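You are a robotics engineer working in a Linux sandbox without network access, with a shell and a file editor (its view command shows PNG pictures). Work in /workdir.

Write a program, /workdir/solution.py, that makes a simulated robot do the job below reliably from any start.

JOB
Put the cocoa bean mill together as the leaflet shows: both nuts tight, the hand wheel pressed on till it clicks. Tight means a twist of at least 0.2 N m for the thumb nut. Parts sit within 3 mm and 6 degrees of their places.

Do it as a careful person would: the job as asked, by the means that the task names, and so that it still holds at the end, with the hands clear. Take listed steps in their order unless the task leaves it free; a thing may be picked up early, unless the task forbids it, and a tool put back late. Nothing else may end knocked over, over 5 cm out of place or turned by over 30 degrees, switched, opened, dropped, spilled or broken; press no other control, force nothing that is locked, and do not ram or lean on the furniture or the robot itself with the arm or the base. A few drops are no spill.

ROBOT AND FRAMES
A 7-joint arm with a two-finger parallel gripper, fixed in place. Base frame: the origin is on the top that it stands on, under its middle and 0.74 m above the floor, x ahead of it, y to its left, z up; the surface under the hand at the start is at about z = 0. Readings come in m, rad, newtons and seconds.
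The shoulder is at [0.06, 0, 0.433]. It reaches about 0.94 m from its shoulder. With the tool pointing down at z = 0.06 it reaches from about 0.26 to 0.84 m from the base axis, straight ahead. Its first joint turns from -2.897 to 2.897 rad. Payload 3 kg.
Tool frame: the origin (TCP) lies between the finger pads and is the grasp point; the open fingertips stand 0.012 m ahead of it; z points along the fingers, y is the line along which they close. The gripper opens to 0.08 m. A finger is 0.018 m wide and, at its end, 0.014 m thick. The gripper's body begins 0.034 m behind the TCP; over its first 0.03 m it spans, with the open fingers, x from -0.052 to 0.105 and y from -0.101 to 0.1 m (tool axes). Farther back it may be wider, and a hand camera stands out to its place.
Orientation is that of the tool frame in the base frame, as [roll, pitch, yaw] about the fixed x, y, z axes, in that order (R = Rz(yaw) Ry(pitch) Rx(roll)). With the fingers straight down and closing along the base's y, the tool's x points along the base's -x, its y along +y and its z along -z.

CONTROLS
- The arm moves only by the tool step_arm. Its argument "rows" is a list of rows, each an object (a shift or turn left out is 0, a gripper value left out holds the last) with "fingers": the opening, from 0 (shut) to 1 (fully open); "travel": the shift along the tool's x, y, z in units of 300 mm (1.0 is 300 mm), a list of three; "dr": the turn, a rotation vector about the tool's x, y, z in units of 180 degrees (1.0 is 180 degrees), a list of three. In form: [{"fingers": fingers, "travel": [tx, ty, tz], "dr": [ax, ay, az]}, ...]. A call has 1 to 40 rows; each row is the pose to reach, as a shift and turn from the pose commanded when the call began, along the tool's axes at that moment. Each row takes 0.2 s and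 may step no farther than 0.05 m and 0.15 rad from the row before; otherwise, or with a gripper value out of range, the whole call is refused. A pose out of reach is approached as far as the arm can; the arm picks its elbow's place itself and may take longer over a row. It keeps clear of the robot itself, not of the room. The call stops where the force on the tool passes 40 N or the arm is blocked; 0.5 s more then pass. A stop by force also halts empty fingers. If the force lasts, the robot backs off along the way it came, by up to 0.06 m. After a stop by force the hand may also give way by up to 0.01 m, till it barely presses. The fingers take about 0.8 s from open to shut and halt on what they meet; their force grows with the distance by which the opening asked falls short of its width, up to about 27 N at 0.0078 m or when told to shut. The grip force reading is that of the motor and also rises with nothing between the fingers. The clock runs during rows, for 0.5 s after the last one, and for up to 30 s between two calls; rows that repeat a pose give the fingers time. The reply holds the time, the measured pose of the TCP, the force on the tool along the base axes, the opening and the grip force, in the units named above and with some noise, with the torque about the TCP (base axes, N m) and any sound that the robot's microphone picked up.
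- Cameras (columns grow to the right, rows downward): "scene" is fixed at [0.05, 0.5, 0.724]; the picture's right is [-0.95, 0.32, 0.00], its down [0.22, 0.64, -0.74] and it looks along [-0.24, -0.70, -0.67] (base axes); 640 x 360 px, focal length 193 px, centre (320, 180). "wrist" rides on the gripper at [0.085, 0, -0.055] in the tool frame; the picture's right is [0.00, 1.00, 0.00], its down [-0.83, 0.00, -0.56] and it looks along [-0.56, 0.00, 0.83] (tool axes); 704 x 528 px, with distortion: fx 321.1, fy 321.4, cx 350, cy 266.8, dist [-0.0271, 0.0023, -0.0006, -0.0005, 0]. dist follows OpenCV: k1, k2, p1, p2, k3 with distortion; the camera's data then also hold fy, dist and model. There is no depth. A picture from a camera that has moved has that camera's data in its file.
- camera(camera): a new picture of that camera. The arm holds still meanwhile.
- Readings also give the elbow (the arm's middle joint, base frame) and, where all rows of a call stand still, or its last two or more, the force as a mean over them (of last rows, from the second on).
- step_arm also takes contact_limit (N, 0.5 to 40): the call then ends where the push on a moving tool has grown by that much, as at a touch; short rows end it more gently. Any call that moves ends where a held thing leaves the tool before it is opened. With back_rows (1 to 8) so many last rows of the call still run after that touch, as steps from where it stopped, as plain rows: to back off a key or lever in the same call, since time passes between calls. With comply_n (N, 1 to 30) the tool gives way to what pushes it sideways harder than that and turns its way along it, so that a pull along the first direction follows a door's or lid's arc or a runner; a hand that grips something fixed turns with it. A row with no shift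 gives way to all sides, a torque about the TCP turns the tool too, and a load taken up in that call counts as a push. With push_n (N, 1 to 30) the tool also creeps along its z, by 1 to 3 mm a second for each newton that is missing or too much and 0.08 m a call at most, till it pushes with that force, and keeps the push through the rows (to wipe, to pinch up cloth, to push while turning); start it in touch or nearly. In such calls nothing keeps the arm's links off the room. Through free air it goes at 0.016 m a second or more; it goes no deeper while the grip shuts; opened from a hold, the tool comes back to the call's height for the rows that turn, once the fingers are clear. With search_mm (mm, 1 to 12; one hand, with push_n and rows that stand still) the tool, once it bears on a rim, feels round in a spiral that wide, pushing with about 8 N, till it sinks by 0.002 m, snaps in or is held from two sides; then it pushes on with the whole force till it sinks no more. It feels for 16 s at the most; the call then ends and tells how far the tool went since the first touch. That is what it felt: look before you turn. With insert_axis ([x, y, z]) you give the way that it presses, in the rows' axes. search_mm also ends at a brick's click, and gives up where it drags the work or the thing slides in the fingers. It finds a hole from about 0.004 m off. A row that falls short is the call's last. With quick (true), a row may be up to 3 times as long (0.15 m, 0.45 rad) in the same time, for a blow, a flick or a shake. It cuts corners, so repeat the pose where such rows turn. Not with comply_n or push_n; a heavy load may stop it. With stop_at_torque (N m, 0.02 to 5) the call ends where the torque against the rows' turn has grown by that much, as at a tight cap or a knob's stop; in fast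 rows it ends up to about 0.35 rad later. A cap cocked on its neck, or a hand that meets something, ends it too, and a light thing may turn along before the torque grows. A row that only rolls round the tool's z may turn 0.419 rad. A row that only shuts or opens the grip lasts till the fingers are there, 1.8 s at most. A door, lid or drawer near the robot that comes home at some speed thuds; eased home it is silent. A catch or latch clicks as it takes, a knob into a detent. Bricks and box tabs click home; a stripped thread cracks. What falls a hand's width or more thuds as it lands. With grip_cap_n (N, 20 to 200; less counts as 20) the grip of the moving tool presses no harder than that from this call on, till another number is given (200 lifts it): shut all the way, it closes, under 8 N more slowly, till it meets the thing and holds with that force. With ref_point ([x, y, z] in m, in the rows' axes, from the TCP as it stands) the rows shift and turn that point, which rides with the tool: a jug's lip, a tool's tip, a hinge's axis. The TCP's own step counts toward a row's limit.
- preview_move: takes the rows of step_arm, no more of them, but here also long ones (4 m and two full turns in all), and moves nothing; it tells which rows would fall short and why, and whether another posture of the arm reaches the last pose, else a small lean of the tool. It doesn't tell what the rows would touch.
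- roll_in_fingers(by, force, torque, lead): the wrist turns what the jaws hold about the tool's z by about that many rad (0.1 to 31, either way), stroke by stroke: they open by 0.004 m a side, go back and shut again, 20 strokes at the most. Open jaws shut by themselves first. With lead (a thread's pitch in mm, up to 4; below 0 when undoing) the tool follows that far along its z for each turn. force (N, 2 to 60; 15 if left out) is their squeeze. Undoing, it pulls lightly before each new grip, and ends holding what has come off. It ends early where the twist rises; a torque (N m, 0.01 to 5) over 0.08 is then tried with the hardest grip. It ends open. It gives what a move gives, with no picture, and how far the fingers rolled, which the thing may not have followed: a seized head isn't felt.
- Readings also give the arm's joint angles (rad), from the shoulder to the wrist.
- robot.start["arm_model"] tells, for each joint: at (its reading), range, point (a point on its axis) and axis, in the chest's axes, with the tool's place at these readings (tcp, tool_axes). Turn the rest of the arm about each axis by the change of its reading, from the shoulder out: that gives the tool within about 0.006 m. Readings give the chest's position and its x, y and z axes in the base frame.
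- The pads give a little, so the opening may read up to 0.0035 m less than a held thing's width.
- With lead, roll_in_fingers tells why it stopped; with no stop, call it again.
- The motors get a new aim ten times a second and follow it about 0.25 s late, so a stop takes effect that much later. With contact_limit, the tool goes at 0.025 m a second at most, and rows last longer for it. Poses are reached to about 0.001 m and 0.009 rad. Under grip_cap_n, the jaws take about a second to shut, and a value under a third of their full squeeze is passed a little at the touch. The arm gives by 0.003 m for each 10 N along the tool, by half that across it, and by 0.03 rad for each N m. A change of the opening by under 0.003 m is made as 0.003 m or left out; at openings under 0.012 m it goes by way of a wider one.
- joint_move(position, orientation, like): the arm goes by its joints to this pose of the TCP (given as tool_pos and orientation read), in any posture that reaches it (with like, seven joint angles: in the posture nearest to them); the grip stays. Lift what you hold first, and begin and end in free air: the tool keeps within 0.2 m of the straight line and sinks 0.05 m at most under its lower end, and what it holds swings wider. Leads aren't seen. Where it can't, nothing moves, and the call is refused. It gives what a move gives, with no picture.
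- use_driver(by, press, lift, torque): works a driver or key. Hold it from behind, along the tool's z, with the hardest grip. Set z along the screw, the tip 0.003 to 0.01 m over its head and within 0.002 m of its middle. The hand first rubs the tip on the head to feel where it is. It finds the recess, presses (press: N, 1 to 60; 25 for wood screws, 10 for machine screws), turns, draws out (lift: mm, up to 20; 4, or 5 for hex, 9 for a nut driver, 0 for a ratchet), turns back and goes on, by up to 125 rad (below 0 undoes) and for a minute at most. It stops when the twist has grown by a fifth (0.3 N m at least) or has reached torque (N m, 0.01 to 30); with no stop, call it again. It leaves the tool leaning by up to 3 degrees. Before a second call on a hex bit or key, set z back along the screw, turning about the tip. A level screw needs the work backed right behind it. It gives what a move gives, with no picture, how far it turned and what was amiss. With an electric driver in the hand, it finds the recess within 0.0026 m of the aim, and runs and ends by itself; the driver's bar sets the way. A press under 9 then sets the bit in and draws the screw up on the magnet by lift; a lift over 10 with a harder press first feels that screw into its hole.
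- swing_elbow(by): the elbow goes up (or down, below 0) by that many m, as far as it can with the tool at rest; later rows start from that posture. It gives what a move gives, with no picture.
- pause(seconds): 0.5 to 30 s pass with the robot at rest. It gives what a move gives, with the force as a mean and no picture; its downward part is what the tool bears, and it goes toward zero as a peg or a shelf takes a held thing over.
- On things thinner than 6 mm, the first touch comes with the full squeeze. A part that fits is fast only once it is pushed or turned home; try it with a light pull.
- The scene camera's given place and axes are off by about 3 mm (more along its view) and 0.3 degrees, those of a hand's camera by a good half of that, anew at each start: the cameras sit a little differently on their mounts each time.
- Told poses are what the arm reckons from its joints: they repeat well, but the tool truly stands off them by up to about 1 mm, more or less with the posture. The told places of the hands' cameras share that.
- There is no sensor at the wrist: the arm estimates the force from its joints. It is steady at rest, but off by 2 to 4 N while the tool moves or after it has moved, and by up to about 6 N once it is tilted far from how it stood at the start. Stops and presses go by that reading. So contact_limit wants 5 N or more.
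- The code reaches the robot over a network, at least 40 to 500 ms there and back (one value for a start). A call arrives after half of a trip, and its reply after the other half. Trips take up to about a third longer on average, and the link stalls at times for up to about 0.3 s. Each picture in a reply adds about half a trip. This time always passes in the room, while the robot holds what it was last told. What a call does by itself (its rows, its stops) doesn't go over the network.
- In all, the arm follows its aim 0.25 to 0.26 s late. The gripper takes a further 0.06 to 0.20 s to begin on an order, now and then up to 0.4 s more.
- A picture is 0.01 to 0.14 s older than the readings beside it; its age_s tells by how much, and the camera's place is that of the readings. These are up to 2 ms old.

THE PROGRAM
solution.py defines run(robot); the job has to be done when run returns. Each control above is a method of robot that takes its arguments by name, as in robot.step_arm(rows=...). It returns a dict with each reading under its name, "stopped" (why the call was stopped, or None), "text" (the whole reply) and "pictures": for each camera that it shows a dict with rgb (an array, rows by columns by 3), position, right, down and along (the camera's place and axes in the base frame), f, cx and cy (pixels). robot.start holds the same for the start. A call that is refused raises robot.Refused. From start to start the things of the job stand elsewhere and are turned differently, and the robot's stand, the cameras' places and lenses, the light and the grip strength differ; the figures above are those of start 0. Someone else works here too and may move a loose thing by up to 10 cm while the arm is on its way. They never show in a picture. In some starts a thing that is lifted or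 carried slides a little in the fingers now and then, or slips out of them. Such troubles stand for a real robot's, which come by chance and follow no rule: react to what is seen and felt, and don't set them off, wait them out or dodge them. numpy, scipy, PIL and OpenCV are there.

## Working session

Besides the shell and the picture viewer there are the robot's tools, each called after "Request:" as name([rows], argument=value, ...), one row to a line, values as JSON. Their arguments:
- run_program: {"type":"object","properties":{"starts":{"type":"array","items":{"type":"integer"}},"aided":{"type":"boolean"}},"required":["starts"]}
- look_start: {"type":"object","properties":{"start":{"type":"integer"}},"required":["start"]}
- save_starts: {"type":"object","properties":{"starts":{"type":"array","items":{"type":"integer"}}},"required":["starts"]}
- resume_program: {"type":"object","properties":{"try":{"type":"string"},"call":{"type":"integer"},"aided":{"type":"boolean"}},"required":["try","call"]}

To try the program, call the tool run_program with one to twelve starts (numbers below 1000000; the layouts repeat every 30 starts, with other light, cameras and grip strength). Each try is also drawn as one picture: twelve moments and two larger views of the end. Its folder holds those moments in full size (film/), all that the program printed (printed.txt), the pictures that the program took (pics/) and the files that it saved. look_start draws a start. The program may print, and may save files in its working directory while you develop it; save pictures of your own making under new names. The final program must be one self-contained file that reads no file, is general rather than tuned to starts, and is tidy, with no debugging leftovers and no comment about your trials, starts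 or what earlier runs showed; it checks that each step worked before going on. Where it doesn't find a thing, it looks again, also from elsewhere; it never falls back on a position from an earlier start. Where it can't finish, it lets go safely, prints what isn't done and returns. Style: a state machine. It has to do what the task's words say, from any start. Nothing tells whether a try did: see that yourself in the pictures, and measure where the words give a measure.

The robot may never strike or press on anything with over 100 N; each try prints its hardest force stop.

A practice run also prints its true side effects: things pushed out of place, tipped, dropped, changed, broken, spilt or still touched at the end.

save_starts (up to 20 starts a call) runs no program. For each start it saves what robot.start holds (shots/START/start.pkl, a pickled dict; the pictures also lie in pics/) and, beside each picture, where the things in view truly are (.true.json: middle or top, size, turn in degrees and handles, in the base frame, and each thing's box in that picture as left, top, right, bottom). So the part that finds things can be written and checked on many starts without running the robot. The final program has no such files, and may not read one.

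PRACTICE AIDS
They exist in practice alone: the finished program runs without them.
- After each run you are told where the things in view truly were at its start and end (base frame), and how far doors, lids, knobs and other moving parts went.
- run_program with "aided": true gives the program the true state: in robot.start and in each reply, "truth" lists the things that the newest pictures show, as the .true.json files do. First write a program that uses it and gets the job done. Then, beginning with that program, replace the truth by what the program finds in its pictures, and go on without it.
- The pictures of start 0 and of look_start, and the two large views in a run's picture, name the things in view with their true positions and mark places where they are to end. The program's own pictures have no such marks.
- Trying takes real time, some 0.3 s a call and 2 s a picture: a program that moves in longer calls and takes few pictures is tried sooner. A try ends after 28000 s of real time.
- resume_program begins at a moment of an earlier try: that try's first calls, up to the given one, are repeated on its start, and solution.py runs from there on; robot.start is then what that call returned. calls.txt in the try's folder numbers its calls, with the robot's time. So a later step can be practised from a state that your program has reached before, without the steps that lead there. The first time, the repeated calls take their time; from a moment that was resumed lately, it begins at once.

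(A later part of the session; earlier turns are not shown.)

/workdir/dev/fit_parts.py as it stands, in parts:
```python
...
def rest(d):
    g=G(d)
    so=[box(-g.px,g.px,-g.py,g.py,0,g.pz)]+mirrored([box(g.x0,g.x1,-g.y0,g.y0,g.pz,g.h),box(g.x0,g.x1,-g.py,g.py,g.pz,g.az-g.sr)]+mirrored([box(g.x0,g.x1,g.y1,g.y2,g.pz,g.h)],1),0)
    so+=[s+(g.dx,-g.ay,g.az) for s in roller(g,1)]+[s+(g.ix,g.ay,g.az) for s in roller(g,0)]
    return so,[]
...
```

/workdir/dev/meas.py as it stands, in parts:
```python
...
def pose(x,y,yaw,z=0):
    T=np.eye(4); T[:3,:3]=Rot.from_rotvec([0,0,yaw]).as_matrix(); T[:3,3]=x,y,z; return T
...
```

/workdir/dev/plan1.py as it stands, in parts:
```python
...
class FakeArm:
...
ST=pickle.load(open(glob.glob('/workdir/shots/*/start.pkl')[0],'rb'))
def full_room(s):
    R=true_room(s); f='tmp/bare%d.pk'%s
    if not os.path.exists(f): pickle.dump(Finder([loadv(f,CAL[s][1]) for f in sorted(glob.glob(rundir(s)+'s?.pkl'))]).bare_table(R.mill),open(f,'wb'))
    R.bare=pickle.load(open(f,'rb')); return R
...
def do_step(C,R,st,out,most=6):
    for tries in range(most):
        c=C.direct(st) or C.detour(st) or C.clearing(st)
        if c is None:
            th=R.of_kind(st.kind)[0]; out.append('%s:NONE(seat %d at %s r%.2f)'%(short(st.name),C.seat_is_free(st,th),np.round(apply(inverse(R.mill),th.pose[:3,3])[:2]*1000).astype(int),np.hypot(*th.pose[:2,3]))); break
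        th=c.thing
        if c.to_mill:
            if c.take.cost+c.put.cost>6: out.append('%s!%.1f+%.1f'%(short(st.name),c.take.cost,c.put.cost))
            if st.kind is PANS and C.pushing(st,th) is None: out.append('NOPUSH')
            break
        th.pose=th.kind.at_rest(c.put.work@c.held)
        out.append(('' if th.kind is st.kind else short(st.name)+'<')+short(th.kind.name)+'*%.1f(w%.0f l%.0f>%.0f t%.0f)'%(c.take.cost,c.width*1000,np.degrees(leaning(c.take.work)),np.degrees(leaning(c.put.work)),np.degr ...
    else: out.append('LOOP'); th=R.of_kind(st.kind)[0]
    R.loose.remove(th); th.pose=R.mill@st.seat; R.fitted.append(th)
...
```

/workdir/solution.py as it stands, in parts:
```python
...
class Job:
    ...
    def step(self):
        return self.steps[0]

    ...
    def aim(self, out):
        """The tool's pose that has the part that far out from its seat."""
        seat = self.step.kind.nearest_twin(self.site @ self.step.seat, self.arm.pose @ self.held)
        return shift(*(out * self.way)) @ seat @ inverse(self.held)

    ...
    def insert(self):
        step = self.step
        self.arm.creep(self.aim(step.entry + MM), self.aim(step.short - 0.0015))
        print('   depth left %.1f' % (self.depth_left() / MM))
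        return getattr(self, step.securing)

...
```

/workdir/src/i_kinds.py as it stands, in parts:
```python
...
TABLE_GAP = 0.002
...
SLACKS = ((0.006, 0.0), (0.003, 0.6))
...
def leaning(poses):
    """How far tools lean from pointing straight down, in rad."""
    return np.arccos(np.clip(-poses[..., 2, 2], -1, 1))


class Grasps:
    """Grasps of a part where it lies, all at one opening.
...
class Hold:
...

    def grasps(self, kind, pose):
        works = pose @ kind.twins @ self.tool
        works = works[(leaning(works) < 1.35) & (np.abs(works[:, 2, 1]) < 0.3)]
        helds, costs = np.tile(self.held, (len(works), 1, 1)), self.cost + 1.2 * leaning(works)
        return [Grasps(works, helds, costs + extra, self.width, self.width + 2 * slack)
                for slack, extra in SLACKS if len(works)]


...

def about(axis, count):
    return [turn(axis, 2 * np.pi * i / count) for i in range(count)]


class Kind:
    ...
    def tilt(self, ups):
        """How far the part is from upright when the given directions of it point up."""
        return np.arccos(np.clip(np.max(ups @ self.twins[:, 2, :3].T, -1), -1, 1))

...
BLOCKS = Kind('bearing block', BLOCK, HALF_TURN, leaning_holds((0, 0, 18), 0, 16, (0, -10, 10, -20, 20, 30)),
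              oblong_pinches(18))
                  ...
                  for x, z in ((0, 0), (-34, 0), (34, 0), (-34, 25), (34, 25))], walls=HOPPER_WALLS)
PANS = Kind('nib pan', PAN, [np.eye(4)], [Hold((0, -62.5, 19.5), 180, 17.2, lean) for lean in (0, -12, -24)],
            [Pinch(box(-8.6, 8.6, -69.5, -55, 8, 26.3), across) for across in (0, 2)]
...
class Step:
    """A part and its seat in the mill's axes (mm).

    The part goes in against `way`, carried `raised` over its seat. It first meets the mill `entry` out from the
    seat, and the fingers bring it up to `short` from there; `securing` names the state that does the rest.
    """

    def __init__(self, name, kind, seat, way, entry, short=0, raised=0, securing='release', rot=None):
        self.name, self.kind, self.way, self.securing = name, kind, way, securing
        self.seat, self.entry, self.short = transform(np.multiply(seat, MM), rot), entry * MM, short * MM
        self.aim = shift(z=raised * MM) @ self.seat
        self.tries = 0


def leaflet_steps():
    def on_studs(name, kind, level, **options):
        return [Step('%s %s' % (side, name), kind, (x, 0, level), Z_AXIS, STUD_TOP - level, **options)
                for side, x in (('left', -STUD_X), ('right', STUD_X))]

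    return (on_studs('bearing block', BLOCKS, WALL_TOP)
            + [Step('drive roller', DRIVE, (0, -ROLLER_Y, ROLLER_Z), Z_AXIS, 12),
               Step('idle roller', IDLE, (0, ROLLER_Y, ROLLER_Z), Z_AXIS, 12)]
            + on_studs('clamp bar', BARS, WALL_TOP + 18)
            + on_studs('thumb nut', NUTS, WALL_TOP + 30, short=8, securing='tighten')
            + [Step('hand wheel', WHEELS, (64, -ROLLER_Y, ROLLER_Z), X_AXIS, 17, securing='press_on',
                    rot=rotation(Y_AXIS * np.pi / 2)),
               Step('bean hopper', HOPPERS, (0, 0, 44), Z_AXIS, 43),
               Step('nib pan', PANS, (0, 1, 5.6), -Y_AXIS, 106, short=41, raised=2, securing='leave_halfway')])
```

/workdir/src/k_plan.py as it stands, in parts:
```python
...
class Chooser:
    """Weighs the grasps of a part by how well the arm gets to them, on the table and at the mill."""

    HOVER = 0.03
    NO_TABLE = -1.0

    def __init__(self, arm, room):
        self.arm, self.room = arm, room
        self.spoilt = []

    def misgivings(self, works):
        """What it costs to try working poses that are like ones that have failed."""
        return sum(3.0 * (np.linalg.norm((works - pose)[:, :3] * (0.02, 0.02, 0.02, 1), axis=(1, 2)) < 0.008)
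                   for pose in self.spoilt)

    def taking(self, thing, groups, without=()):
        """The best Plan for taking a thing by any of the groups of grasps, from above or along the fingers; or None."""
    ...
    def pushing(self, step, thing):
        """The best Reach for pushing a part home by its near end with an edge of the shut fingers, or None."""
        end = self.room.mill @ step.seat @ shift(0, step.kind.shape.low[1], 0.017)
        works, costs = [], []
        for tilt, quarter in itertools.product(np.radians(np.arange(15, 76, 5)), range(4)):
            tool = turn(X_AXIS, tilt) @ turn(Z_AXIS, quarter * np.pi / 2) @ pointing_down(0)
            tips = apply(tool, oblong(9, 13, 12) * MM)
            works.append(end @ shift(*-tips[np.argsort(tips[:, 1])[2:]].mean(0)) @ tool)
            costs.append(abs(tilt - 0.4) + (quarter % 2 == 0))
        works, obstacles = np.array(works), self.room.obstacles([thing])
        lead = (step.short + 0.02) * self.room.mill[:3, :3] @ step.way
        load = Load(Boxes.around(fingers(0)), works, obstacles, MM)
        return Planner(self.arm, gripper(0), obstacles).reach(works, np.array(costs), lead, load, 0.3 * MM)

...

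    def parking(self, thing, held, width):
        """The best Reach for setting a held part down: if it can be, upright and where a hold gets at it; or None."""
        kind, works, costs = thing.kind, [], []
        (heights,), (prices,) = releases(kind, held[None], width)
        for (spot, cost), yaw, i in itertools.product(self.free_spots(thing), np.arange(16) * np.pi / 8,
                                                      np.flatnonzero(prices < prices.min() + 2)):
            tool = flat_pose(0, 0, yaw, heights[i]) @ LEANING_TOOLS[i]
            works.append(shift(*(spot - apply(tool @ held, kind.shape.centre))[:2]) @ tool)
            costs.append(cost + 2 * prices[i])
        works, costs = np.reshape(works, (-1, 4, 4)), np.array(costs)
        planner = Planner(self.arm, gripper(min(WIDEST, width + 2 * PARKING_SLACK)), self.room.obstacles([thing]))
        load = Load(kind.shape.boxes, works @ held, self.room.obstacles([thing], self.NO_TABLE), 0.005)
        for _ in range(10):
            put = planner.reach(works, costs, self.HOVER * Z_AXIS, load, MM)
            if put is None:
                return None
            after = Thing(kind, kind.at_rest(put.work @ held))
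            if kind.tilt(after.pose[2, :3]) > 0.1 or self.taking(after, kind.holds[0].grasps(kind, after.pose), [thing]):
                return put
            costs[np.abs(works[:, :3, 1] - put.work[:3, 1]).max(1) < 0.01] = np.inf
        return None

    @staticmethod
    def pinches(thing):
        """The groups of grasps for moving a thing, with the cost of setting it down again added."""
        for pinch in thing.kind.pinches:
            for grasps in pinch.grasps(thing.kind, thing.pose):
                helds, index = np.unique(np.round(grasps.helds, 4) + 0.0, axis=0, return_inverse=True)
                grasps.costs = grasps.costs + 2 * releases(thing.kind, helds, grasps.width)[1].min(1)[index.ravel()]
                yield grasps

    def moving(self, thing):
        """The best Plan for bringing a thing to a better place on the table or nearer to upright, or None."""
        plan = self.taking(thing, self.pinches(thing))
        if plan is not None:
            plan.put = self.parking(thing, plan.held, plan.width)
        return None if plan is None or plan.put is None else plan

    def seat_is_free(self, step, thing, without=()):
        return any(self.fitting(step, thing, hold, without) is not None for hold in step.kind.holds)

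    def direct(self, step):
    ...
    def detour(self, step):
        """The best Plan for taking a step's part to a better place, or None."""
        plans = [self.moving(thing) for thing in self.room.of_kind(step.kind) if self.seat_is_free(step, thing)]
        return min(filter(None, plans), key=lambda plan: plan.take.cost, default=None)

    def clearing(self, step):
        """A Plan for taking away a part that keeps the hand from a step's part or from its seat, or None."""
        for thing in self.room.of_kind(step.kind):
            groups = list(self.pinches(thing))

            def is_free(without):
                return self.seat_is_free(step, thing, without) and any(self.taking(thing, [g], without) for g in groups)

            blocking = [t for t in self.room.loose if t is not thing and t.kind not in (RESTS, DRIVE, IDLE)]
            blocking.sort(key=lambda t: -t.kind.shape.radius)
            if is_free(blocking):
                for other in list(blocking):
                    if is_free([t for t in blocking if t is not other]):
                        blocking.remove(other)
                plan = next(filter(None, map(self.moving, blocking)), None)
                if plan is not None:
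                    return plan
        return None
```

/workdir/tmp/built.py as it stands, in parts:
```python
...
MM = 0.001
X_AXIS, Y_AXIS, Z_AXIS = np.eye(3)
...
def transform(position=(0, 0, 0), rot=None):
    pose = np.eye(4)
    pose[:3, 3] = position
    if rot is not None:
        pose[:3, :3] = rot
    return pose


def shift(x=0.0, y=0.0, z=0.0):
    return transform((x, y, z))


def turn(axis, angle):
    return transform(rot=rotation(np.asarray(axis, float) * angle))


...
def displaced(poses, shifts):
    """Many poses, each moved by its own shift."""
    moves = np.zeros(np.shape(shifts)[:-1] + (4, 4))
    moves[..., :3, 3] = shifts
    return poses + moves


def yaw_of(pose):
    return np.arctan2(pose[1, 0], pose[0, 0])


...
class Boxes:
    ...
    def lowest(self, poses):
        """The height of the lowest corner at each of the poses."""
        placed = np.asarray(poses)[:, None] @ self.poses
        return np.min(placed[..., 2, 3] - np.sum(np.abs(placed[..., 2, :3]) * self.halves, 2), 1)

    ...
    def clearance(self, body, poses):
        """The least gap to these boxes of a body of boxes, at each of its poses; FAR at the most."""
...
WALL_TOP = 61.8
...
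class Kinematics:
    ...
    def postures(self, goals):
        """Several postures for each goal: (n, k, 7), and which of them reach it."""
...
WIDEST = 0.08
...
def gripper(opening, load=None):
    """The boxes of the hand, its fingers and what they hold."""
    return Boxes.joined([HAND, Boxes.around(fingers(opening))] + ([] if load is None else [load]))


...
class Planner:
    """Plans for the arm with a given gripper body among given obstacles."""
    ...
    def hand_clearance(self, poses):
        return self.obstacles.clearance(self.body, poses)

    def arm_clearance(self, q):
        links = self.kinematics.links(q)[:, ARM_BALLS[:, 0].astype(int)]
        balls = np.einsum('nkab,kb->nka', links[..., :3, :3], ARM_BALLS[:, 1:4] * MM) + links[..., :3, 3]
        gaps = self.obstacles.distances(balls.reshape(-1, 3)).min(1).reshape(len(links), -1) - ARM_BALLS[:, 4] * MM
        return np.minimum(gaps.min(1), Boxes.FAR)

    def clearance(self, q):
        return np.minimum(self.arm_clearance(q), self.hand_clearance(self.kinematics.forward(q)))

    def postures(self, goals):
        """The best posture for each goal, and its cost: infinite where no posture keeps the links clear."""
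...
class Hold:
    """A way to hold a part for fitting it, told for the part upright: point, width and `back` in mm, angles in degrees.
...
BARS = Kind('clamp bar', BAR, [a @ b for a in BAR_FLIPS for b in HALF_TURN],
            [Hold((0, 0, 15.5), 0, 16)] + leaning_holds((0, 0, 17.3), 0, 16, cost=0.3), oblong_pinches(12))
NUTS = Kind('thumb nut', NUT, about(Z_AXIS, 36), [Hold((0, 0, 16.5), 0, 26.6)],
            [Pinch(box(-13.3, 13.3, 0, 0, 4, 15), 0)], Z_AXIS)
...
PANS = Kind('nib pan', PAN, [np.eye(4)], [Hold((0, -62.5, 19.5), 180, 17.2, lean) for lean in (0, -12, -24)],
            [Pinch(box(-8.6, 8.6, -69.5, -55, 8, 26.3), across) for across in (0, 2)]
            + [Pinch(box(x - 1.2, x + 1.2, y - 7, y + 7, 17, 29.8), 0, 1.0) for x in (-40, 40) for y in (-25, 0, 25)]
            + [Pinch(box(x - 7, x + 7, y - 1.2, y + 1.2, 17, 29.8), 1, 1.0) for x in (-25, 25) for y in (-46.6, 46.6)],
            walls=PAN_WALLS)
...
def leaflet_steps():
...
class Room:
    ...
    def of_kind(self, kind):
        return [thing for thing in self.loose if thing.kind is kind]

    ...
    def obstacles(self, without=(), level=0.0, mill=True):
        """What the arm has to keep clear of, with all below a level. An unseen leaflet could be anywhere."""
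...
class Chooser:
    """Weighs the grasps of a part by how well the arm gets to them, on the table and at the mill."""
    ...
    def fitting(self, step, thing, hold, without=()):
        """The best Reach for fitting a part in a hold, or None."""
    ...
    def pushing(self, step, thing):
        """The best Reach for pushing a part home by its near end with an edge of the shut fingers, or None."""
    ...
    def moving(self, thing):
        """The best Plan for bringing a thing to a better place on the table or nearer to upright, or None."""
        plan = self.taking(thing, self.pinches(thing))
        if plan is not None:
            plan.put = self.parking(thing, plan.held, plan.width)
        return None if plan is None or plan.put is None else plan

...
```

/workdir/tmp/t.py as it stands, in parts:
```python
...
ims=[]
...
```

View /workdir/tmp/a.png

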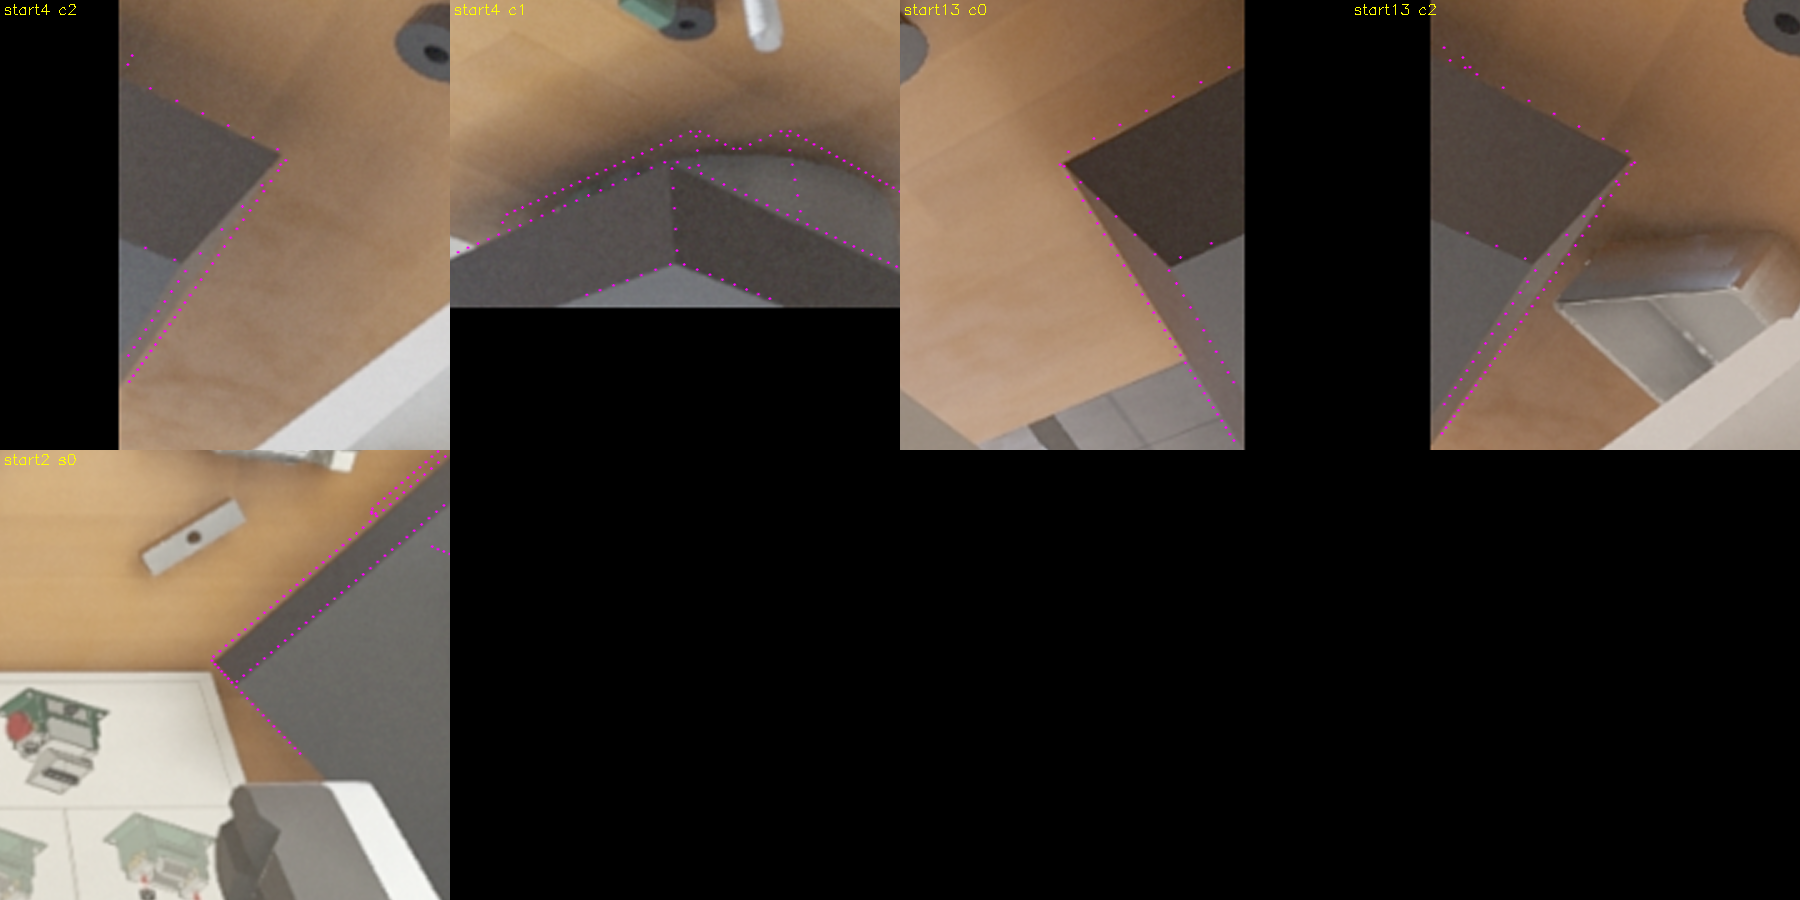

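```bash
cd /workdir && export OMP_NUM_THREADS=1 OPENBLAS_NUM_THREADS=1 && python3 - <<'EOF'
p='/workdir/src/i_kinds.py'; s=open(p).read()
old=s[s.index("    def grasps(self, kind, pose):\n        \"\"\"Fingers that shut at a skew"):s.index("def about(axis")]
new='''    def grasps(self, kind, pose, aside):
        """Fingers that shut at a skew to the faces, or `aside` of their middle, draw the part into line."""
        frames, twins = self.frames(kind, pose)
        square = (frames @ self.TOOLS).reshape(-1, 4, 4)
        back = np.repeat(np.linalg.inv(twins), len(self.TOOLS), 1).reshape(-1, 4, 4)
        skews = np.radians((0, -15, 15, -30, 30) if kind.axis is None else (0,))
        for skew, (slack, extra) in itertools.product(skews if len(frames) else (), SLACKS):
            opening = self.width / np.cos(skew) + 0.018 * np.tan(abs(skew)) + 2 * (slack + abs(aside))
            if opening > WIDEST:
                continue
            body = gripper(opening)
            works = (frames @ turn(Z_AXIS, skew) @ shift(y=aside) @ self.TOOLS).reshape(-1, 4, 4)
            lifts = np.maximum(0, TABLE_GAP - body.lowest(works))[:, None] * Z_AXIS
            works, helds = displaced(works, lifts), np.linalg.inv(back @ displaced(square, lifts))
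            x, _, z = (helds[:, :3, :3] @ self.patch.T + helds[:, :3, 3:]).transpose(1, 0, 2)
            cover = np.mean((np.abs(x) < 0.0078) & (z > -0.007) & (z < 0.0108), 1)
            good = cover > 0.25
            if good.any():
                good[good] = kind.walls.clearance(body, back[good] @ works[good]) > MM
            if good.any():
                costs = (self.cost + extra + 1.7 * abs(skew) + 2 * (1 - cover) + 2 * leaning(works)
                         + 20 * np.linalg.norm(helds[:, :3, :3] @ self.middle + helds[:, :3, 3], axis=1))
                yield Grasps(works[good], helds[good], costs[good], self.width, opening)


'''
s=s.replace(old,new); open(p,'w').write(s)
p='/workdir/src/k_plan.py'; s=open(p).read()
s=s.replace('''    def pinches(thing):
        """The groups of grasps for moving a thing, with the cost of setting it down again added."""
        for pinch in thing.kind.pinches:
            for grasps in pinch.grasps(thing.kind, thing.pose):''','''    def pinches(thing, aside):
        """The groups of grasps for moving a thing, with the cost of setting it down again added."""
        for pinch, offset in itertools.product(thing.kind.pinches, {aside, -aside}):
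            for grasps in pinch.grasps(thing.kind, thing.pose, offset):''')
s=s.replace('''        plan = self.taking(thing, self.pinches(thing))
        if plan is not None:
            plan.put = self.parking(thing, plan.held, plan.width)
        return None if plan is None or plan.put is None else plan
''','''        for aside in self.ASIDES:
            plan = self.taking(thing, self.pinches(thing, aside))
            if plan is not None:
                plan.put = self.parking(thing, plan.held, plan.width)
                if plan.put is not None:
                    return plan
        return None
''')
s=s.replace("groups = list(self.pinches(thing))","groups = [grasps for aside in self.ASIDES for grasps in self.pinches(thing, aside)]")
s=s.replace("    NO_TABLE = -1.0\n","    NO_TABLE = -1.0\n    ASIDES = (0.0, 0.011, 0.022)\n")
open(p,'w').write(s)
EOF
sed -i 's/for g in C.pinches(th):/for g in [g for a in (0.011,0.022) for g in C.pinches(th,a)]:/; s/if not ok.any(): print.*continue/if not ok.any(): continue/' tmp/t.py; python3 tmp/t.py
```

```text
(no output)
```

```bash
cd /workdir && export OMP_NUM_THREADS=1 OPENBLAS_NUM_THREADS=1 && cat > dev/hard.py <<'EOF'
from plan1 import *
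for s,n,kind in ((4,7,NUTS),(13,7,NUTS),(11,5,BARS)):
    R=full_room(s); arm=FakeArm(ST); C=Chooser(arm,R); steps=leaflet_steps()
    for st in steps[:n]:
        th=max(R.of_kind(st.kind),key=lambda t:np.hypot(*t.pose[:2,3])); R.loose.remove(th); th.pose=R.mill@st.seat; R.fitted.append(th)
    th=R.of_kind(kind)[0]; print(s,'part at',th.pose[:3,3],np.degrees(yaw_of(th.pose)))
    R.loose=[th]
    for g in [g for a in (0.011,0.022) for g in C.pinches(th,a)]:
        P=Planner(arm,gripper(g.opening),R.obstacles([th]))
        room=P.hand_clearance(g.works); ok=room>-0.001
        if not ok.any(): continue
        idx=np.flatnonzero(ok); idx=idx[np.argsort(-room[idx])][:400]
        q,reached=arm.kinematics.postures(g.works[idx]); _,cost=P.postures(g.works[idx])
        print('  w%.0f o%.0f n%d room>-1: %d, >1.5: %d, best %.1f; reached %d, armclear %d'%(g.width*1e3,g.opening*1e3,len(room),ok.sum(),(room>0.0015).sum(),room.max()*1e3,reached.any(1).sum(),np.isfinite(cost).sum()))
        for i in np.flatnonzero(reached.any(1))[:2]:
            W=g.works[idx[i]]; print('      room %.1f z-axis %s x-axis %s tcp %s cost %.1f'%(room[idx[i]]*1e3,W[:3,2].round(2),W[:3,0].round(2),((W[:3,3]-th.pose[:3,3])*1e3).round(0),cost[i]), q[i][reached[i]][0].round(2), P.arm_clearance(q[i][reached[i]]))
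    print(C.moving(th))
EOF
python3 dev/hard.py
```

```text
4 part at [0.161 0.214 0.   ] -29.999999999999996
  w27 o61 n5436 room>-1: 8, >1.5: 0, best 0.6; reached 8, armclear 8
      room 0.6 z-axis [ 0.   -0.5  -0.87] x-axis [-0.    0.87 -0.5 ] tcp [11.  4. 21.] cost 0.4 [ 1.27  0.65 -0.11  2.67 -0.41  0.34 -3.13] [ 0.0256 -0.0542  0.0256  0.0256 -0.0542]
      room 0.4 z-axis [ 0.   -0.5  -0.87] x-axis [-0.    0.87 -0.5 ] tcp [11.  4. 21.] cost 0.4 [ 1.27  0.65 -0.11  2.67 -0.41  0.34 -3.13] [ 0.0256 -0.0539  0.0256  0.0256 -0.0539]
  w27 o55 n5436 room>-1: 8, >1.5: 0, best 0.6; reached 8, armclear 8
      room 0.6 z-axis [ 0.   -0.5  -0.87] x-axis [-0.    0.87 -0.5 ] tcp [11.  4. 21.] cost 0.4 [ 1.27  0.65 -0.11  2.67 -0.41  0.34 -3.13] [ 0.0256 -0.0542  0.0256  0.0256 -0.0542]
      room 0.4 z-axis [ 0.   -0.5  -0.87] x-axis [-0.    0.87 -0.5 ] tcp [11.  4. 21.] cost 0.4 [ 1.27  0.65 -0.11  2.67 -0.41  0.34 -3.13] [ 0.0256 -0.0539  0.0256  0.0256 -0.0539]
  w27 o77 n5436 room>-1: 73, >1.5: 29, best 4.6; reached 73, armclear 27
      room 4.6 z-axis [-0.22 -0.6  -0.77] x-axis [-0.26 -0.72  0.64] tcp [21. -6. 20.] cost inf [ 1.24  0.69 -0.11  2.56  0.02  0.59 -0.11] [-0.0101 -0.0101 -0.0101 -0.0101 -0.0101 -0.0101]
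      room 4.6 z-axis [-0.35 -0.61 -0.71] x-axis [-0.35 -0.61  0.71] tcp [20. -9. 19.] cost inf [ 1.15  0.72 -0.08  2.5   0.11  0.71 -0.08] [-0.0211 -0.0211 -0.0211 -0.0211 -0.0211 -0.0211]
  w27 o77 n5436 room>-1: 9, >1.5: 0, best 0.7; reached 9, armclear 9
      room 0.7 z-axis [-0.26  0.   -0.97] x-axis [-0.97  0.    0.26] tcp [ 7. 22. 17.] cost 0.4 [ 0.64  0.83  0.08  2.42 -2.26 -0.14 -3.34] [0.0203 0.0203 0.0203 0.0203 0.0203 0.0018]
      room 0.6 z-axis [-0.34  0.   -0.94] x-axis [-0.94  0.    0.34] tcp [ 2. 22. 16.] cost 0.3 [ 0.67  0.88  0.03  2.38 -2.26 -0.25 -3.35] [0.0224 0.0224 0.0224 0.0224 0.0224 0.018 ]
<lib.Plan object at 0x7f9f7ddc4ec0>
13 part at [0.154 0.231 0.   ] -50.0
  w27 o61 n5436 room>-1: 23, >1.5: 4, best 1.8; reached 23, armclear 23
      room 1.8 z-axis [-0.49 -0.09 -0.87] x-axis [ 0.85  0.15 -0.5 ] tcp [ 3. 12. 21.] cost 0.5 [ 0.76  0.68  0.29  2.66  0.83  0.28 -3.15] [ 0.0196 -0.0018  0.0196  0.0196  0.0196  0.0196]
      room 1.8 z-axis [-0.49 -0.09 -0.87] x-axis [ 0.85  0.15 -0.5 ] tcp [ 2. 12. 21.] cost 0.5 [ 0.76  0.68  0.29  2.66  0.83  0.28 -3.15] [ 0.0196 -0.0019  0.0196  0.0196  0.0196  0.0196]
  w27 o55 n5436 room>-1: 23, >1.5: 4, best 1.8; reached 23, armclear 23
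      room 1.8 z-axis [-0.49 -0.09 -0.87] x-axis [ 0.85  0.15 -0.5 ] tcp [ 3. 12. 21.] cost 0.5 [ 0.76  0.68  0.29  2.66  0.83  0.28 -3.15] [ 0.0196 -0.0018  0.0196  0.0196  0.0196  0.0196]
      room 1.8 z-axis [-0.49 -0.09 -0.87] x-axis [ 0.85  0.15 -0.5 ] tcp [ 2. 12. 21.] cost 0.5 [ 0.76  0.68  0.29  2.66  0.83  0.28 -3.15] [ 0.0196 -0.0019  0.0196  0.0196  0.0196  0.0196]
  w27 o61 n5436 room>-1: 4, >1.5: 0, best 0.6; reached 4, armclear 4
      room 0.6 z-axis [-0.34  0.   -0.94] x-axis [-0.94  0.    0.34] tcp [ 8. 11. 16.] cost 0.3 [ 0.69  0.88  0.02  2.37 -2.24 -0.26 -3.34] [0.0235 0.0235 0.0235 0.0235 0.0235 0.0235]
      room 0.5 z-axis [-0.42  0.   -0.91] x-axis [-0.91  0.    0.42] tcp [ 2. 11. 17.] cost 0.3 [ 0.71  0.92  0.    2.32 -2.26 -0.37 -3.32] [0.0255 0.0255 0.0255 0.0255 0.0255 0.0255]
  w27 o55 n5436 room>-1: 4, >1.5: 0, best 0.6; reached 4, armclear 4
      room 0.6 z-axis [-0.34  0.   -0.94] x-axis [-0.94  0.    0.34] tcp [ 8. 11. 16.] cost 0.3 [ 0.69  0.88  0.02  2.37 -2.24 -0.26 -3.34] [0.0235 0.0235 0.0235 0.0235 0.0235 0.0235]
      room 0.5 z-axis [-0.42  0.   -0.91] x-axis [-0.91  0.    0.42] tcp [ 2. 11. 17.] cost 0.3 [ 0.71  0.92  0.    2.32 -2.26 -0.37 -3.32] [0.0255 0.0255 0.0255 0.0255 0.0255 0.0255]
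  w27 o77 n5436 room>-1: 24, >1.5: 10, best 3.0; reached 24, armclear 24
      room 3.0 z-axis [-0.42 -0.07 -0.91] x-axis [ 0.89  0.16 -0.42] tcp [-0. 22. 18.] cost 0.5 [ 0.69  0.71  0.38  2.68  0.74  0.11 -3.04] [0.0183 0.0183 0.0183 0.0183 0.0183 0.0183]
      room 2.2 z-axis [-0.   -0.26 -0.97] x-axis [-0.   -0.97  0.26] tcp [22.  7. 17.] cost 0.2 [ 1.38  0.68 -0.09  2.76  0.27 -0.04 -0.54] [0.0244 0.0244 0.0244 0.0244 0.0244 0.0236]
  w27 o77 n5436 room>-1: 59, >1.5: 21, best 4.9; reached 59, armclear 37
      room 4.9 z-axis [-0.49 -0.09 -0.87] x-axis [-0.85 -0.15  0.5 ] tcp [-4. 22. 20.] cost 0.4 [ 0.83  0.98 -0.02  2.17 -2.47 -0.53 -3.17] [0.0129 0.0132 0.0132 0.0132 0.0129 0.0132]
      room 3.0 z-axis [-0.42 -0.07 -0.91] x-axis [-0.89 -0.16  0.42] tcp [-0. 22. 18.] cost 0.3 [ 0.89  0.94 -0.07  2.24 -2.34 -0.45 -3.29] [0.0183 0.0183 0.0183 0.0183 0.0183 0.0183]
<lib.Plan object at 0x7f9f7e16bb10>
11 part at [0.152 0.228 0.   ] -5.0
  w16 o55 n260 room>-1: 1, >1.5: 0, best -0.9; reached 1, armclear 0
      room -0.9 z-axis [ 0.1  -0.56 -0.82] x-axis [ 0.14 -0.81  0.57] tcp [11.  2. 17.] cost inf [ 1.56  0.69 -0.22  2.62 -0.21  0.42 -0.18] [-0.0221 -0.0221 -0.022  -0.0221 -0.0221 -0.0221]
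  w16 o49 n250 room>-1: 1, >1.5: 0, best -0.9; reached 1, armclear 0
      room -0.9 z-axis [ 0.1  -0.56 -0.82] x-axis [ 0.14 -0.81  0.57] tcp [11.  2. 17.] cost inf [ 1.56  0.69 -0.22  2.62 -0.21  0.42 -0.18] [-0.0221 -0.0221 -0.022  -0.0221 -0.0221 -0.0221]
  w16 o55 n518 room>-1: 4, >1.5: 0, best -0.0; reached 4, armclear 4
      room -0.0 z-axis [ 0.04 -0.25 -0.97] x-axis [ 0.17 -0.95  0.26] tcp [14. 25. 16.] cost 0.3 [ 1.49  0.69 -0.13  2.74  0.22 -0.04 -0.59] [ 0.0167  0.0167 -0.068   0.0167  0.0167  0.0167]
      room -0.8 z-axis [ 0.03 -0.17 -0.98] x-axis [ 0.17 -0.97  0.17] tcp [13. 29. 15.] cost 0.3 [ 1.37  0.7  -0.03  2.76  0.28 -0.17 -0.68] [ 0.0237  0.0237 -0.068   0.0237  0.0237  0.0237]
  w16 o49 n506 room>-1: 4, >1.5: 0, best -0.0; reached 4, armclear 4
      room -0.0 z-axis [ 0.04 -0.25 -0.97] x-axis [ 0.17 -0.95  0.26] tcp [14. 25. 16.] cost 0.3 [ 1.49  0.69 -0.13  2.74  0.22 -0.04 -0.59] [ 0.0167  0.0167 -0.068   0.0167  0.0167  0.0167]
      room -0.8 z-axis [ 0.03 -0.17 -0.98] x-axis [ 0.17 -0.97  0.17] tcp [13. 29. 15.] cost 0.3 [ 1.37  0.7  -0.03  2.76  0.28 -0.17 -0.68] [ 0.0237  0.0237 -0.068   0.0237  0.0237  0.0237]
  w16 o72 n260 room>-1: 34, >1.5: 13, best 2.0; reached 34, armclear 34
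      room 2.0 z-axis [-0.04 -0.5  -0.87] x-axis [-0.08 -0.86  0.5 ] tcp [23.  5. 17.] cost 0.3 [ 1.42  0.67 -0.17  2.64 -0.02  0.35 -0.2 ] [ 0.014   0.014  -0.0037  0.014   0.014   0.014 ]
      room 2.0 z-axis [-0.04 -0.5  -0.87] x-axis [-0.08 -0.86  0.5 ] tcp [23.  7. 17.] cost 0.3 [ 1.42  0.67 -0.17  2.63 -0.02  0.36 -0.2 ] [ 0.0129  0.0129 -0.0052  0.0129  0.0129  0.0129]
  w16 o66 n260 room>-1: 34, >1.5: 13, best 2.0; reached 34, armclear 34
      room 2.0 z-axis [-0.04 -0.5  -0.87] x-axis [-0.08 -0.86  0.5 ] tcp [23.  5. 17.] cost 0.3 [ 1.42  0.67 -0.17  2.64 -0.02  0.35 -0.2 ] [ 0.014   0.014  -0.0037  0.014   0.014   0.014 ]
      room 2.0 z-axis [-0.04 -0.5  -0.87] x-axis [-0.08 -0.86  0.5 ] tcp [23.  7. 17.] cost 0.3 [ 1.42  0.67 -0.17  2.63 -0.02  0.36 -0.2 ] [ 0.0129  0.0129 -0.0052  0.0129  0.0129  0.0129]
  w16 o77 n260 room>-1: 4, >1.5: 0, best -0.1; reached 4, armclear 0
      room -0.1 z-axis [ 0.09 -0.49 -0.87] x-axis [ 0.15 -0.85  0.5 ] tcp [21.  8. 17.] cost inf [ 1.55  0.69 -0.25  2.65 -0.17  0.31 -0.25] [-0.0029 -0.0029 -0.0028 -0.0029 -0.0029 -0.0029]
      room -0.2 z-axis [ 0.1  -0.56 -0.82] x-axis [ 0.14 -0.81  0.57] tcp [22.  3. 17.] cost inf [ 1.53  0.7  -0.23  2.61 -0.23  0.42 -0.19] [-0.0153 -0.0153 -0.0153 -0.0153 -0.0153 -0.0154]
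  w16 o71 n250 room>-1: 4, >1.5: 0, best -0.1; reached 4, armclear 0
      room -0.1 z-axis [ 0.09 -0.49 -0.87] x-axis [ 0.15 -0.85  0.5 ] tcp [21.  8. 17.] cost inf [ 1.55  0.69 -0.25  2.65 -0.17  0.31 -0.25] [-0.0029 -0.0029 -0.0028 -0.0029 -0.0029 -0.0029]
      room -0.2 z-axis [ 0.1  -0.56 -0.82] x-axis [ 0.14 -0.81  0.57] tcp [22.  3. 17.] cost inf [ 1.53  0.7  -0.23  2.61 -0.23  0.42 -0.19] [-0.0153 -0.0153 -0.0153 -0.0153 -0.0153 -0.0154]
  w16 o72 n518 room>-1: 47, >1.5: 4, best 2.0; reached 47, armclear 42
      room 2.0 z-axis [-0.06 -0.7  -0.71] x-axis [-0.06 -0.7   0.71] tcp [ 20. -25.  17.] cost inf [ 1.38  0.73 -0.14  2.54 -0.13  0.65 -0.11] [-0.0064 -0.0065 -0.0185 -0.0064 -0.0065 -0.0065]
      room 2.0 z-axis [-0.06 -0.7  -0.71] x-axis [-0.06 -0.7   0.71] tcp [ 20. -25.  17.] cost inf [ 1.38  0.73 -0.14  2.54 -0.13  0.65 -0.11] [-0.0068 -0.0069 -0.019  -0.0068 -0.0069 -0.0069]
  w16 o66 n518 room>-1: 47, >1.5: 4, best 2.0; reached 47, armclear 42
      room 2.0 z-axis [-0.06 -0.7  -0.71] x-axis [-0.06 -0.7   0.71] tcp [ 20. -25.  17.] cost inf [ 1.38  0.73 -0.14  2.54 -0.13  0.65 -0.11] [-0.0064 -0.0065 -0.0185 -0.0064 -0.0065 -0.0065]
      room 2.0 z-axis [-0.06 -0.7  -0.71] x-axis [-0.06 -0.7   0.71] tcp [ 20. -25.  17.] cost inf [ 1.38  0.73 -0.14  2.54 -0.13  0.65 -0.11] [-0.0068 -0.0069 -0.019  -0.0068 -0.0069 -0.0069]
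  w16 o77 n518 room>-1: 9, >1.5: 0, best 0.7; reached 9, armclear 9
      room 0.7 z-axis [ 0.04 -0.25 -0.97] x-axis [ 0.17 -0.95  0.26] tcp [25. 25. 16.] cost 0.2 [ 1.47  0.69 -0.15  2.73  0.2  -0.04 -0.61] [ 0.0217  0.0217 -0.0592  0.0217  0.0217  0.0217]
      room 0.2 z-axis [ 0.03 -0.17 -0.98] x-axis [ 0.17 -0.97  0.17] tcp [24. 30. 15.] cost 0.2 [ 1.35  0.7  -0.05  2.75  0.27 -0.16 -0.7 ] [ 0.0279  0.0279 -0.066   0.0279  0.0279  0.0279]
  w16 o71 n506 room>-1: 8, >1.5: 0, best 0.2; reached 8, armclear 8
      room 0.2 z-axis [ 0.03 -0.17 -0.98] x-axis [ 0.17 -0.97  0.17] tcp [24. 30. 15.] cost 0.2 [ 1.35  0.7  -0.05  2.75  0.27 -0.16 -0.7 ] [ 0.0279  0.0279 -0.066   0.0279  0.0279  0.0279]
      room 0.1 z-axis [ 0.02 -0.09 -1.  ] x-axis [ 0.17 -0.98  0.09] tcp [23. 35. 15.] cost 0.4 [ 1.2   0.72  0.07  2.77  0.31 -0.28 -0.79] [ 0.0257  0.0257 -0.0536  0.0257  0.0257  0.0257]
<lib.Plan object at 0x7f9f9234e8b0>
```

```bash
cd /workdir && export OMP_NUM_THREADS=1 OPENBLAS_NUM_THREADS=1 && cat > tmp/t.py <<'EOF'
import sys; sys.path.insert(0,'dev')
from plan1 import *
for s in (10,4,13):
    R=full_room(s); arm=FakeArm(ST); C=Chooser(arm,R); steps=leaflet_steps()
    for st in steps[:10]:
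        th=R.of_kind(st.kind)[0]; R.loose.remove(th); th.pose=R.mill@st.seat; R.fitted.append(th)
    st=steps[10]; th=R.of_kind(PANS)[0]
    print(s,'push',C.pushing(st,th))
    for closing,lean in ((180,-24),(180,-12),(180,0),(180,8),(180,16),(0,45)):
        h=Hold((0,-62.5,19.5),closing,17.2,lean)
        P=Planner(arm,gripper(h.width+0.005),R.obstacles([th]))
        W=np.array([R.mill@shift(y=-d,z=z)@st.aim@h.tool for d,z in ((0.041,0),(0.06,0),(0.09,0),(0.118,0),(0.118,0.03),(0.118,0.06),(0.118,0.12))])
        q,reached=arm.kinematics.postures(W)
        print('  ',closing,lean,'hand',(P.hand_clearance(W)*1e3).round(0),'reached',reached.sum(1),'arm',[round(1e3*P.arm_clearance(q[i][reached[i]]).max()) if reached[i].any() else None for i in range(len(W))], C.fitting(st,th,h) is not None)
EOF
python3 tmp/t.py
```

```text
10 push <lib.Reach object at 0x7f13d50c1010>
   180 -24 hand [ 12.  12.  -0. -19.  -8.   1.   1.] reached [3 3 6 6 4 4 1] arm [40, 40, 40, 28, 30, 15, 40] False
   180 -12 hand [ 9. 13. 13. -6.  2.  3.  3.] reached [4 4 4 4 3 3 4] arm [26, 40, 40, 40, 40, 40, 40] False
   180 0 hand [-5. 14. 15.  6. 11. 17. 19.] reached [6 6 3 3 4 4 5] arm [0, 18, 40, 40, 40, 40, 40] False
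   180 8 hand [-9.  4. 14. 12. 17. 23. 25.] reached [6 6 5 5 5 6 3] arm [-18, 0, 29, 40, 40, 40, 40] False
   180 16 hand [-18.   1.  13.  13.  20.  29.  31.] reached [6 6 6 6 6 6 3] arm [-35, -19, 10, 38, 40, 40, 40] False
   0 45 hand [  3.  -4. -21. -41. -29.  -3.   1.] reached [6 6 6 6 6 6 6] arm [33, 21, 6, -11, -7, 20, 40] False
4 push <lib.Reach object at 0x7f13d536fc50>
   180 -24 hand [12. 12. 12. 12. 40. 40. 40.] reached [6 6 6 6 6 6 6] arm [40, 40, 40, 40, 40, 40, 40] False
   180 -12 hand [ 9. 13. 13. 13. 40. 40. 40.] reached [6 6 6 6 6 6 3] arm [26, 40, 40, 40, 40, 40, 18] True
   180 0 hand [-5. 14. 15. 15. 40. 40. 40.] reached [6 4 4 6 4 4 4] arm [0, 18, 40, 40, 40, 40, 40] False
   180 8 hand [-9.  4. 14. 14. 40. 40. 40.] reached [6 6 6 4 4 4 4] arm [-18, 0, 29, 40, 40, 40, 40] False
   180 16 hand [-18.   1.  13.  13.  40.  40.  40.] reached [6 6 6 6 6 6 6] arm [-35, -19, 10, 38, 40, 40, 40] False
   0 45 hand [ 3. 12. 12. 12. 40. 40. 40.] reached [6 6 5 5 5 6 5] arm [40, 40, 40, 31, 30, 31, 40] True
13 push <lib.Reach object at 0x7f13e95a68b0>
   180 -24 hand [12. 12. 12. 12. 40. 40. 40.] reached [6 6 6 6 6 6 6] arm [40, 40, 40, 40, 40, 40, 40] False
   180 -12 hand [ 9. 13. 13. 13. 40. 40. 40.] reached [6 6 6 6 6 6 3] arm [26, 40, 40, 40, 40, 40, 19] True
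   180 0 hand [-5. 14. 15. 15. 40. 40. 40.] reached [6 4 4 6 4 4 4] arm [0, 18, 40, 40, 40, 40, 40] False
   180 8 hand [-9.  4. 14. 14. 40. 40. 40.] reached [6 6 6 4 4 4 4] arm [-18, 0, 29, 40, 40, 40, 40] False
   180 16 hand [-18.   1.  13.  13.  40.  40.  40.] reached [6 6 6 6 6 6 6] arm [-35, -19, 10, 38, 40, 40, 40] False
   0 45 hand [ 3. 12. 12. 12. 40. 40. 40.] reached [6 6 5 5 5 6 5] arm [40, 40, 40, 31, 30, 31, 40] True
```

```bash
cd /workdir && export OMP_NUM_THREADS=1 OPENBLAS_NUM_THREADS=1 && python3 - <<'EOF'
p='/workdir/src/i_kinds.py'; s=open(p).read()
s=s.replace("for lean in (0, -12, -24)],","for lean in (-10, 0, -20)],")
s=s.replace("""    The part goes in against `way`, carried `raised` over its seat. It first meets the mill `entry` out from the
    seat, and the fingers bring it up to `short` from there; `securing` names the state that does the rest.
    \"\"\"

    def __init__(self, name, kind, seat, way, entry, short=0, raised=0, securing='release', rot=None):
        self.name, self.kind, self.way, self.securing = name, kind, way, securing
        self.seat, self.entry, self.short = transform(np.multiply(seat, MM), rot), entry * MM, short * MM
        self.aim = shift(z=raised * MM) @ self.seat
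""","""    The part goes in against `way`, carried `raised` over its seat. It first meets the mill `entry` out from the
    seat. The fingers bring it up to `short` from there, or `slack` more; `securing` names the state for the rest.
    \"\"\"

    def __init__(self, name, kind, seat, way, entry, short=0, slack=3, raised=0, securing='release', rot=None):
        self.name, self.kind, self.way, self.securing = name, kind, way, securing
        self.entry, self.short, self.slack = entry * MM, short * MM, slack * MM
        self.seat = transform(np.multiply(seat, MM), rot)
        self.aim = shift(z=raised * MM) @ self.seat
""")
s=s.replace("on_studs('bearing block', BLOCKS, WALL_TOP)","on_studs('bearing block', BLOCKS, WALL_TOP, slack=20)")
s=s.replace("on_studs('clamp bar', BARS, WALL_TOP + 18)","on_studs('clamp bar', BARS, WALL_TOP + 18, slack=14)")
s=s.replace("X_AXIS, 17, securing='press_on',\n                    rot=","X_AXIS, 17, slack=20, securing='press_on',\n                    rot=")
s=s.replace("106, short=41, raised=2, securing='leave_halfway')","106, short=58, slack=6, raised=2,\n                    securing='leave_halfway')")
open(p,'w').write(s)
p='/workdir/src/k_plan.py'; s=open(p).read()
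s=s.replace("step.kind.shape.low[1], 0.017)","step.kind.shape.low[1], 0.013)")
s=s.replace('''    def parking(self, thing, held, width):
        """The best Reach for setting a held part down: if it can be, upright and where a hold gets at it; or None."""''',
'''    def parking(self, thing, held, width, holds=()):
        """The best Reach for setting a held part down, or None. If it ends upright, one of the holds gets at it."""''')
s=s.replace('''            if kind.tilt(after.pose[2, :3]) > 0.1 or self.taking(after, kind.holds[0].grasps(kind, after.pose), [thing]):
                return put
''','''            if (not holds or kind.tilt(after.pose[2, :3]) > 0.1
                    or any(self.taking(after, hold.grasps(kind, after.pose), [thing]) for hold in holds[:2])):
                return put
''')
s=s.replace("    def moving(self, thing):","    def moving(self, thing, holds=()):").replace("self.parking(thing, plan.held, plan.width)","self.parking(thing, plan.held, plan.width, holds)")
s=s.replace('''    def seat_is_free(self, step, thing, without=()):
        return any(self.fitting(step, thing, hold, without) is not None for hold in step.kind.holds)
''','''    def usable_holds(self, step, thing, without=()):
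        """The holds in which a part can be brought to its seat."""
        return (hold for hold in step.kind.holds if self.fitting(step, thing, hold, without) is not None)
''')
s=s.replace('''        plans = [self.moving(thing) for thing in self.room.of_kind(step.kind) if self.seat_is_free(step, thing)]
''','''        holds = {thing: list(self.usable_holds(step, thing)) for thing in self.room.of_kind(step.kind)}
        plans = [self.moving(thing, holds[thing]) for thing in holds if holds[thing]]
''')
s=s.replace('''                return self.seat_is_free(step, thing, without) and any(self.taking(thing, [g], without) for g in groups)
''','''                return (any(self.usable_holds(step, thing, without))
                        and any(self.taking(thing, [grasps], without) for grasps in groups))
''')
open(p,'w').write(s)
EOF
sed -i 's/C.seat_is_free(st,th)/any(C.usable_holds(st,th))/' dev/plan1.py
(timeout 560 python3 dev/plan1.py 0 1 2 3 4 5 6 7 8 9 10 11 12 13 14 > tmp/p1.txt 2>&1 &) ; sleep 2; timeout 560 python3 dev/plan1.py 15 16 17 18 19 20 21 22 23 24 25 26 27 28 29 > tmp/p2.txt 2>&1; sleep 15; cat tmp/p1.txt tmp/p2.txt
```

```text
0 10s block*2.3(w66 l0>0 t0) bar*2.1(w66 l0>0 t0) pan*1.3(w17 l5>5 t0)
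1 9s block*3.3(w66 l15>0 t0) pan*1.1(w2 l0>0 t0)
2 8s bar*4.9(w66 l20>0 t0) pan*1.0(w2 l0>0 t0)
3 8s block*3.0(w16 l0>5 t0) pan*1.5(w2 l0>0 t0)
4 66s block*2.2(w66 l0>0 t0) block*2.7(w16 l0>5 t0) Rnut<wheel*1.9(w58 l5>5 t0) nut*5.1(w27 l35>0 t0)
5 17s bar*2.0(w66 l0>0 t0) nut*3.1(w27 l15>0 t0) nut*5.1(w27 l50>30 t0) wheel<hopper*0.1(w12 l0>0 t0)
6 6s bar*2.0(w66 l0>0 t0) nut*2.9(w27 l10>0 t0)
7 12s bar*2.0(w66 l0>0 t0) nut*1.3(w27 l0>0 t0) pan*1.2(w2 l0>0 t0)
8 12s hopper*2.6(w67 l15>15 t0) pan*1.5(w2 l5>5 t0)
9 6s block*2.8(w16 l0>5 t0) bar*2.4(w66 l0>0 t0)
15 8s block*4.7(w66 l25>0 t0) bar*2.4(w66 l5>0 t0) nut*6.0(w27 l50>30 t0)
16 7s block*1.9(w66 l0>0 t0) nut*2.8(w27 l15>0 t0)
17 4s nut*3.5(w27 l20>0 t0)
18 6s pan*1.1(w2 l0>0 t0)
19 12s block*2.2(w66 l0>0 t0) block*2.6(w66 l5>5 t0) bar*2.3(w66 l0>0 t0)
20 9s bar*3.5(w66 l15>0 t0) pan*2.3(w2 l5>5 t0)
21 9s block*2.4(w16 l0>5 t0) block*2.5(w66 l0>0 t0)
22 14s block*4.0(w16 l5>10 t0) hopper*2.5(w67 l10>10 t0) pan*1.3(w2 l0>0 t0)
23 11s block*7.6(w66 l40>15 t0) hopper*3.4(w67 l0>0 t0)
24 8s block*2.9(w66 l0>0 t0) pan*1.5(w2 l0>0 t0)
25 9s block*4.0(w16 l0>5 t0) bar*2.4(w66 l5>0 t0) nut*3.0(w27 l5>0 t0)
26 9s block*1.9(w66 l0>0 t0) bar*2.0(w66 l0>0 t0) pan*2.9(w2 l20>20 t0)
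27 7s block*5.2(w16 l25>15 t0)
28 18s block*2.0(w66 l0>0 t0) bar*5.0(w16 l25>10 t0) nut*2.6(w27 l5>0 t0) hopper*2.0(w67 l5>5 t0) pan*1.2(w2 l0>0 t0)
29 10s hopper*3.2(w67 l20>20 t0)
```

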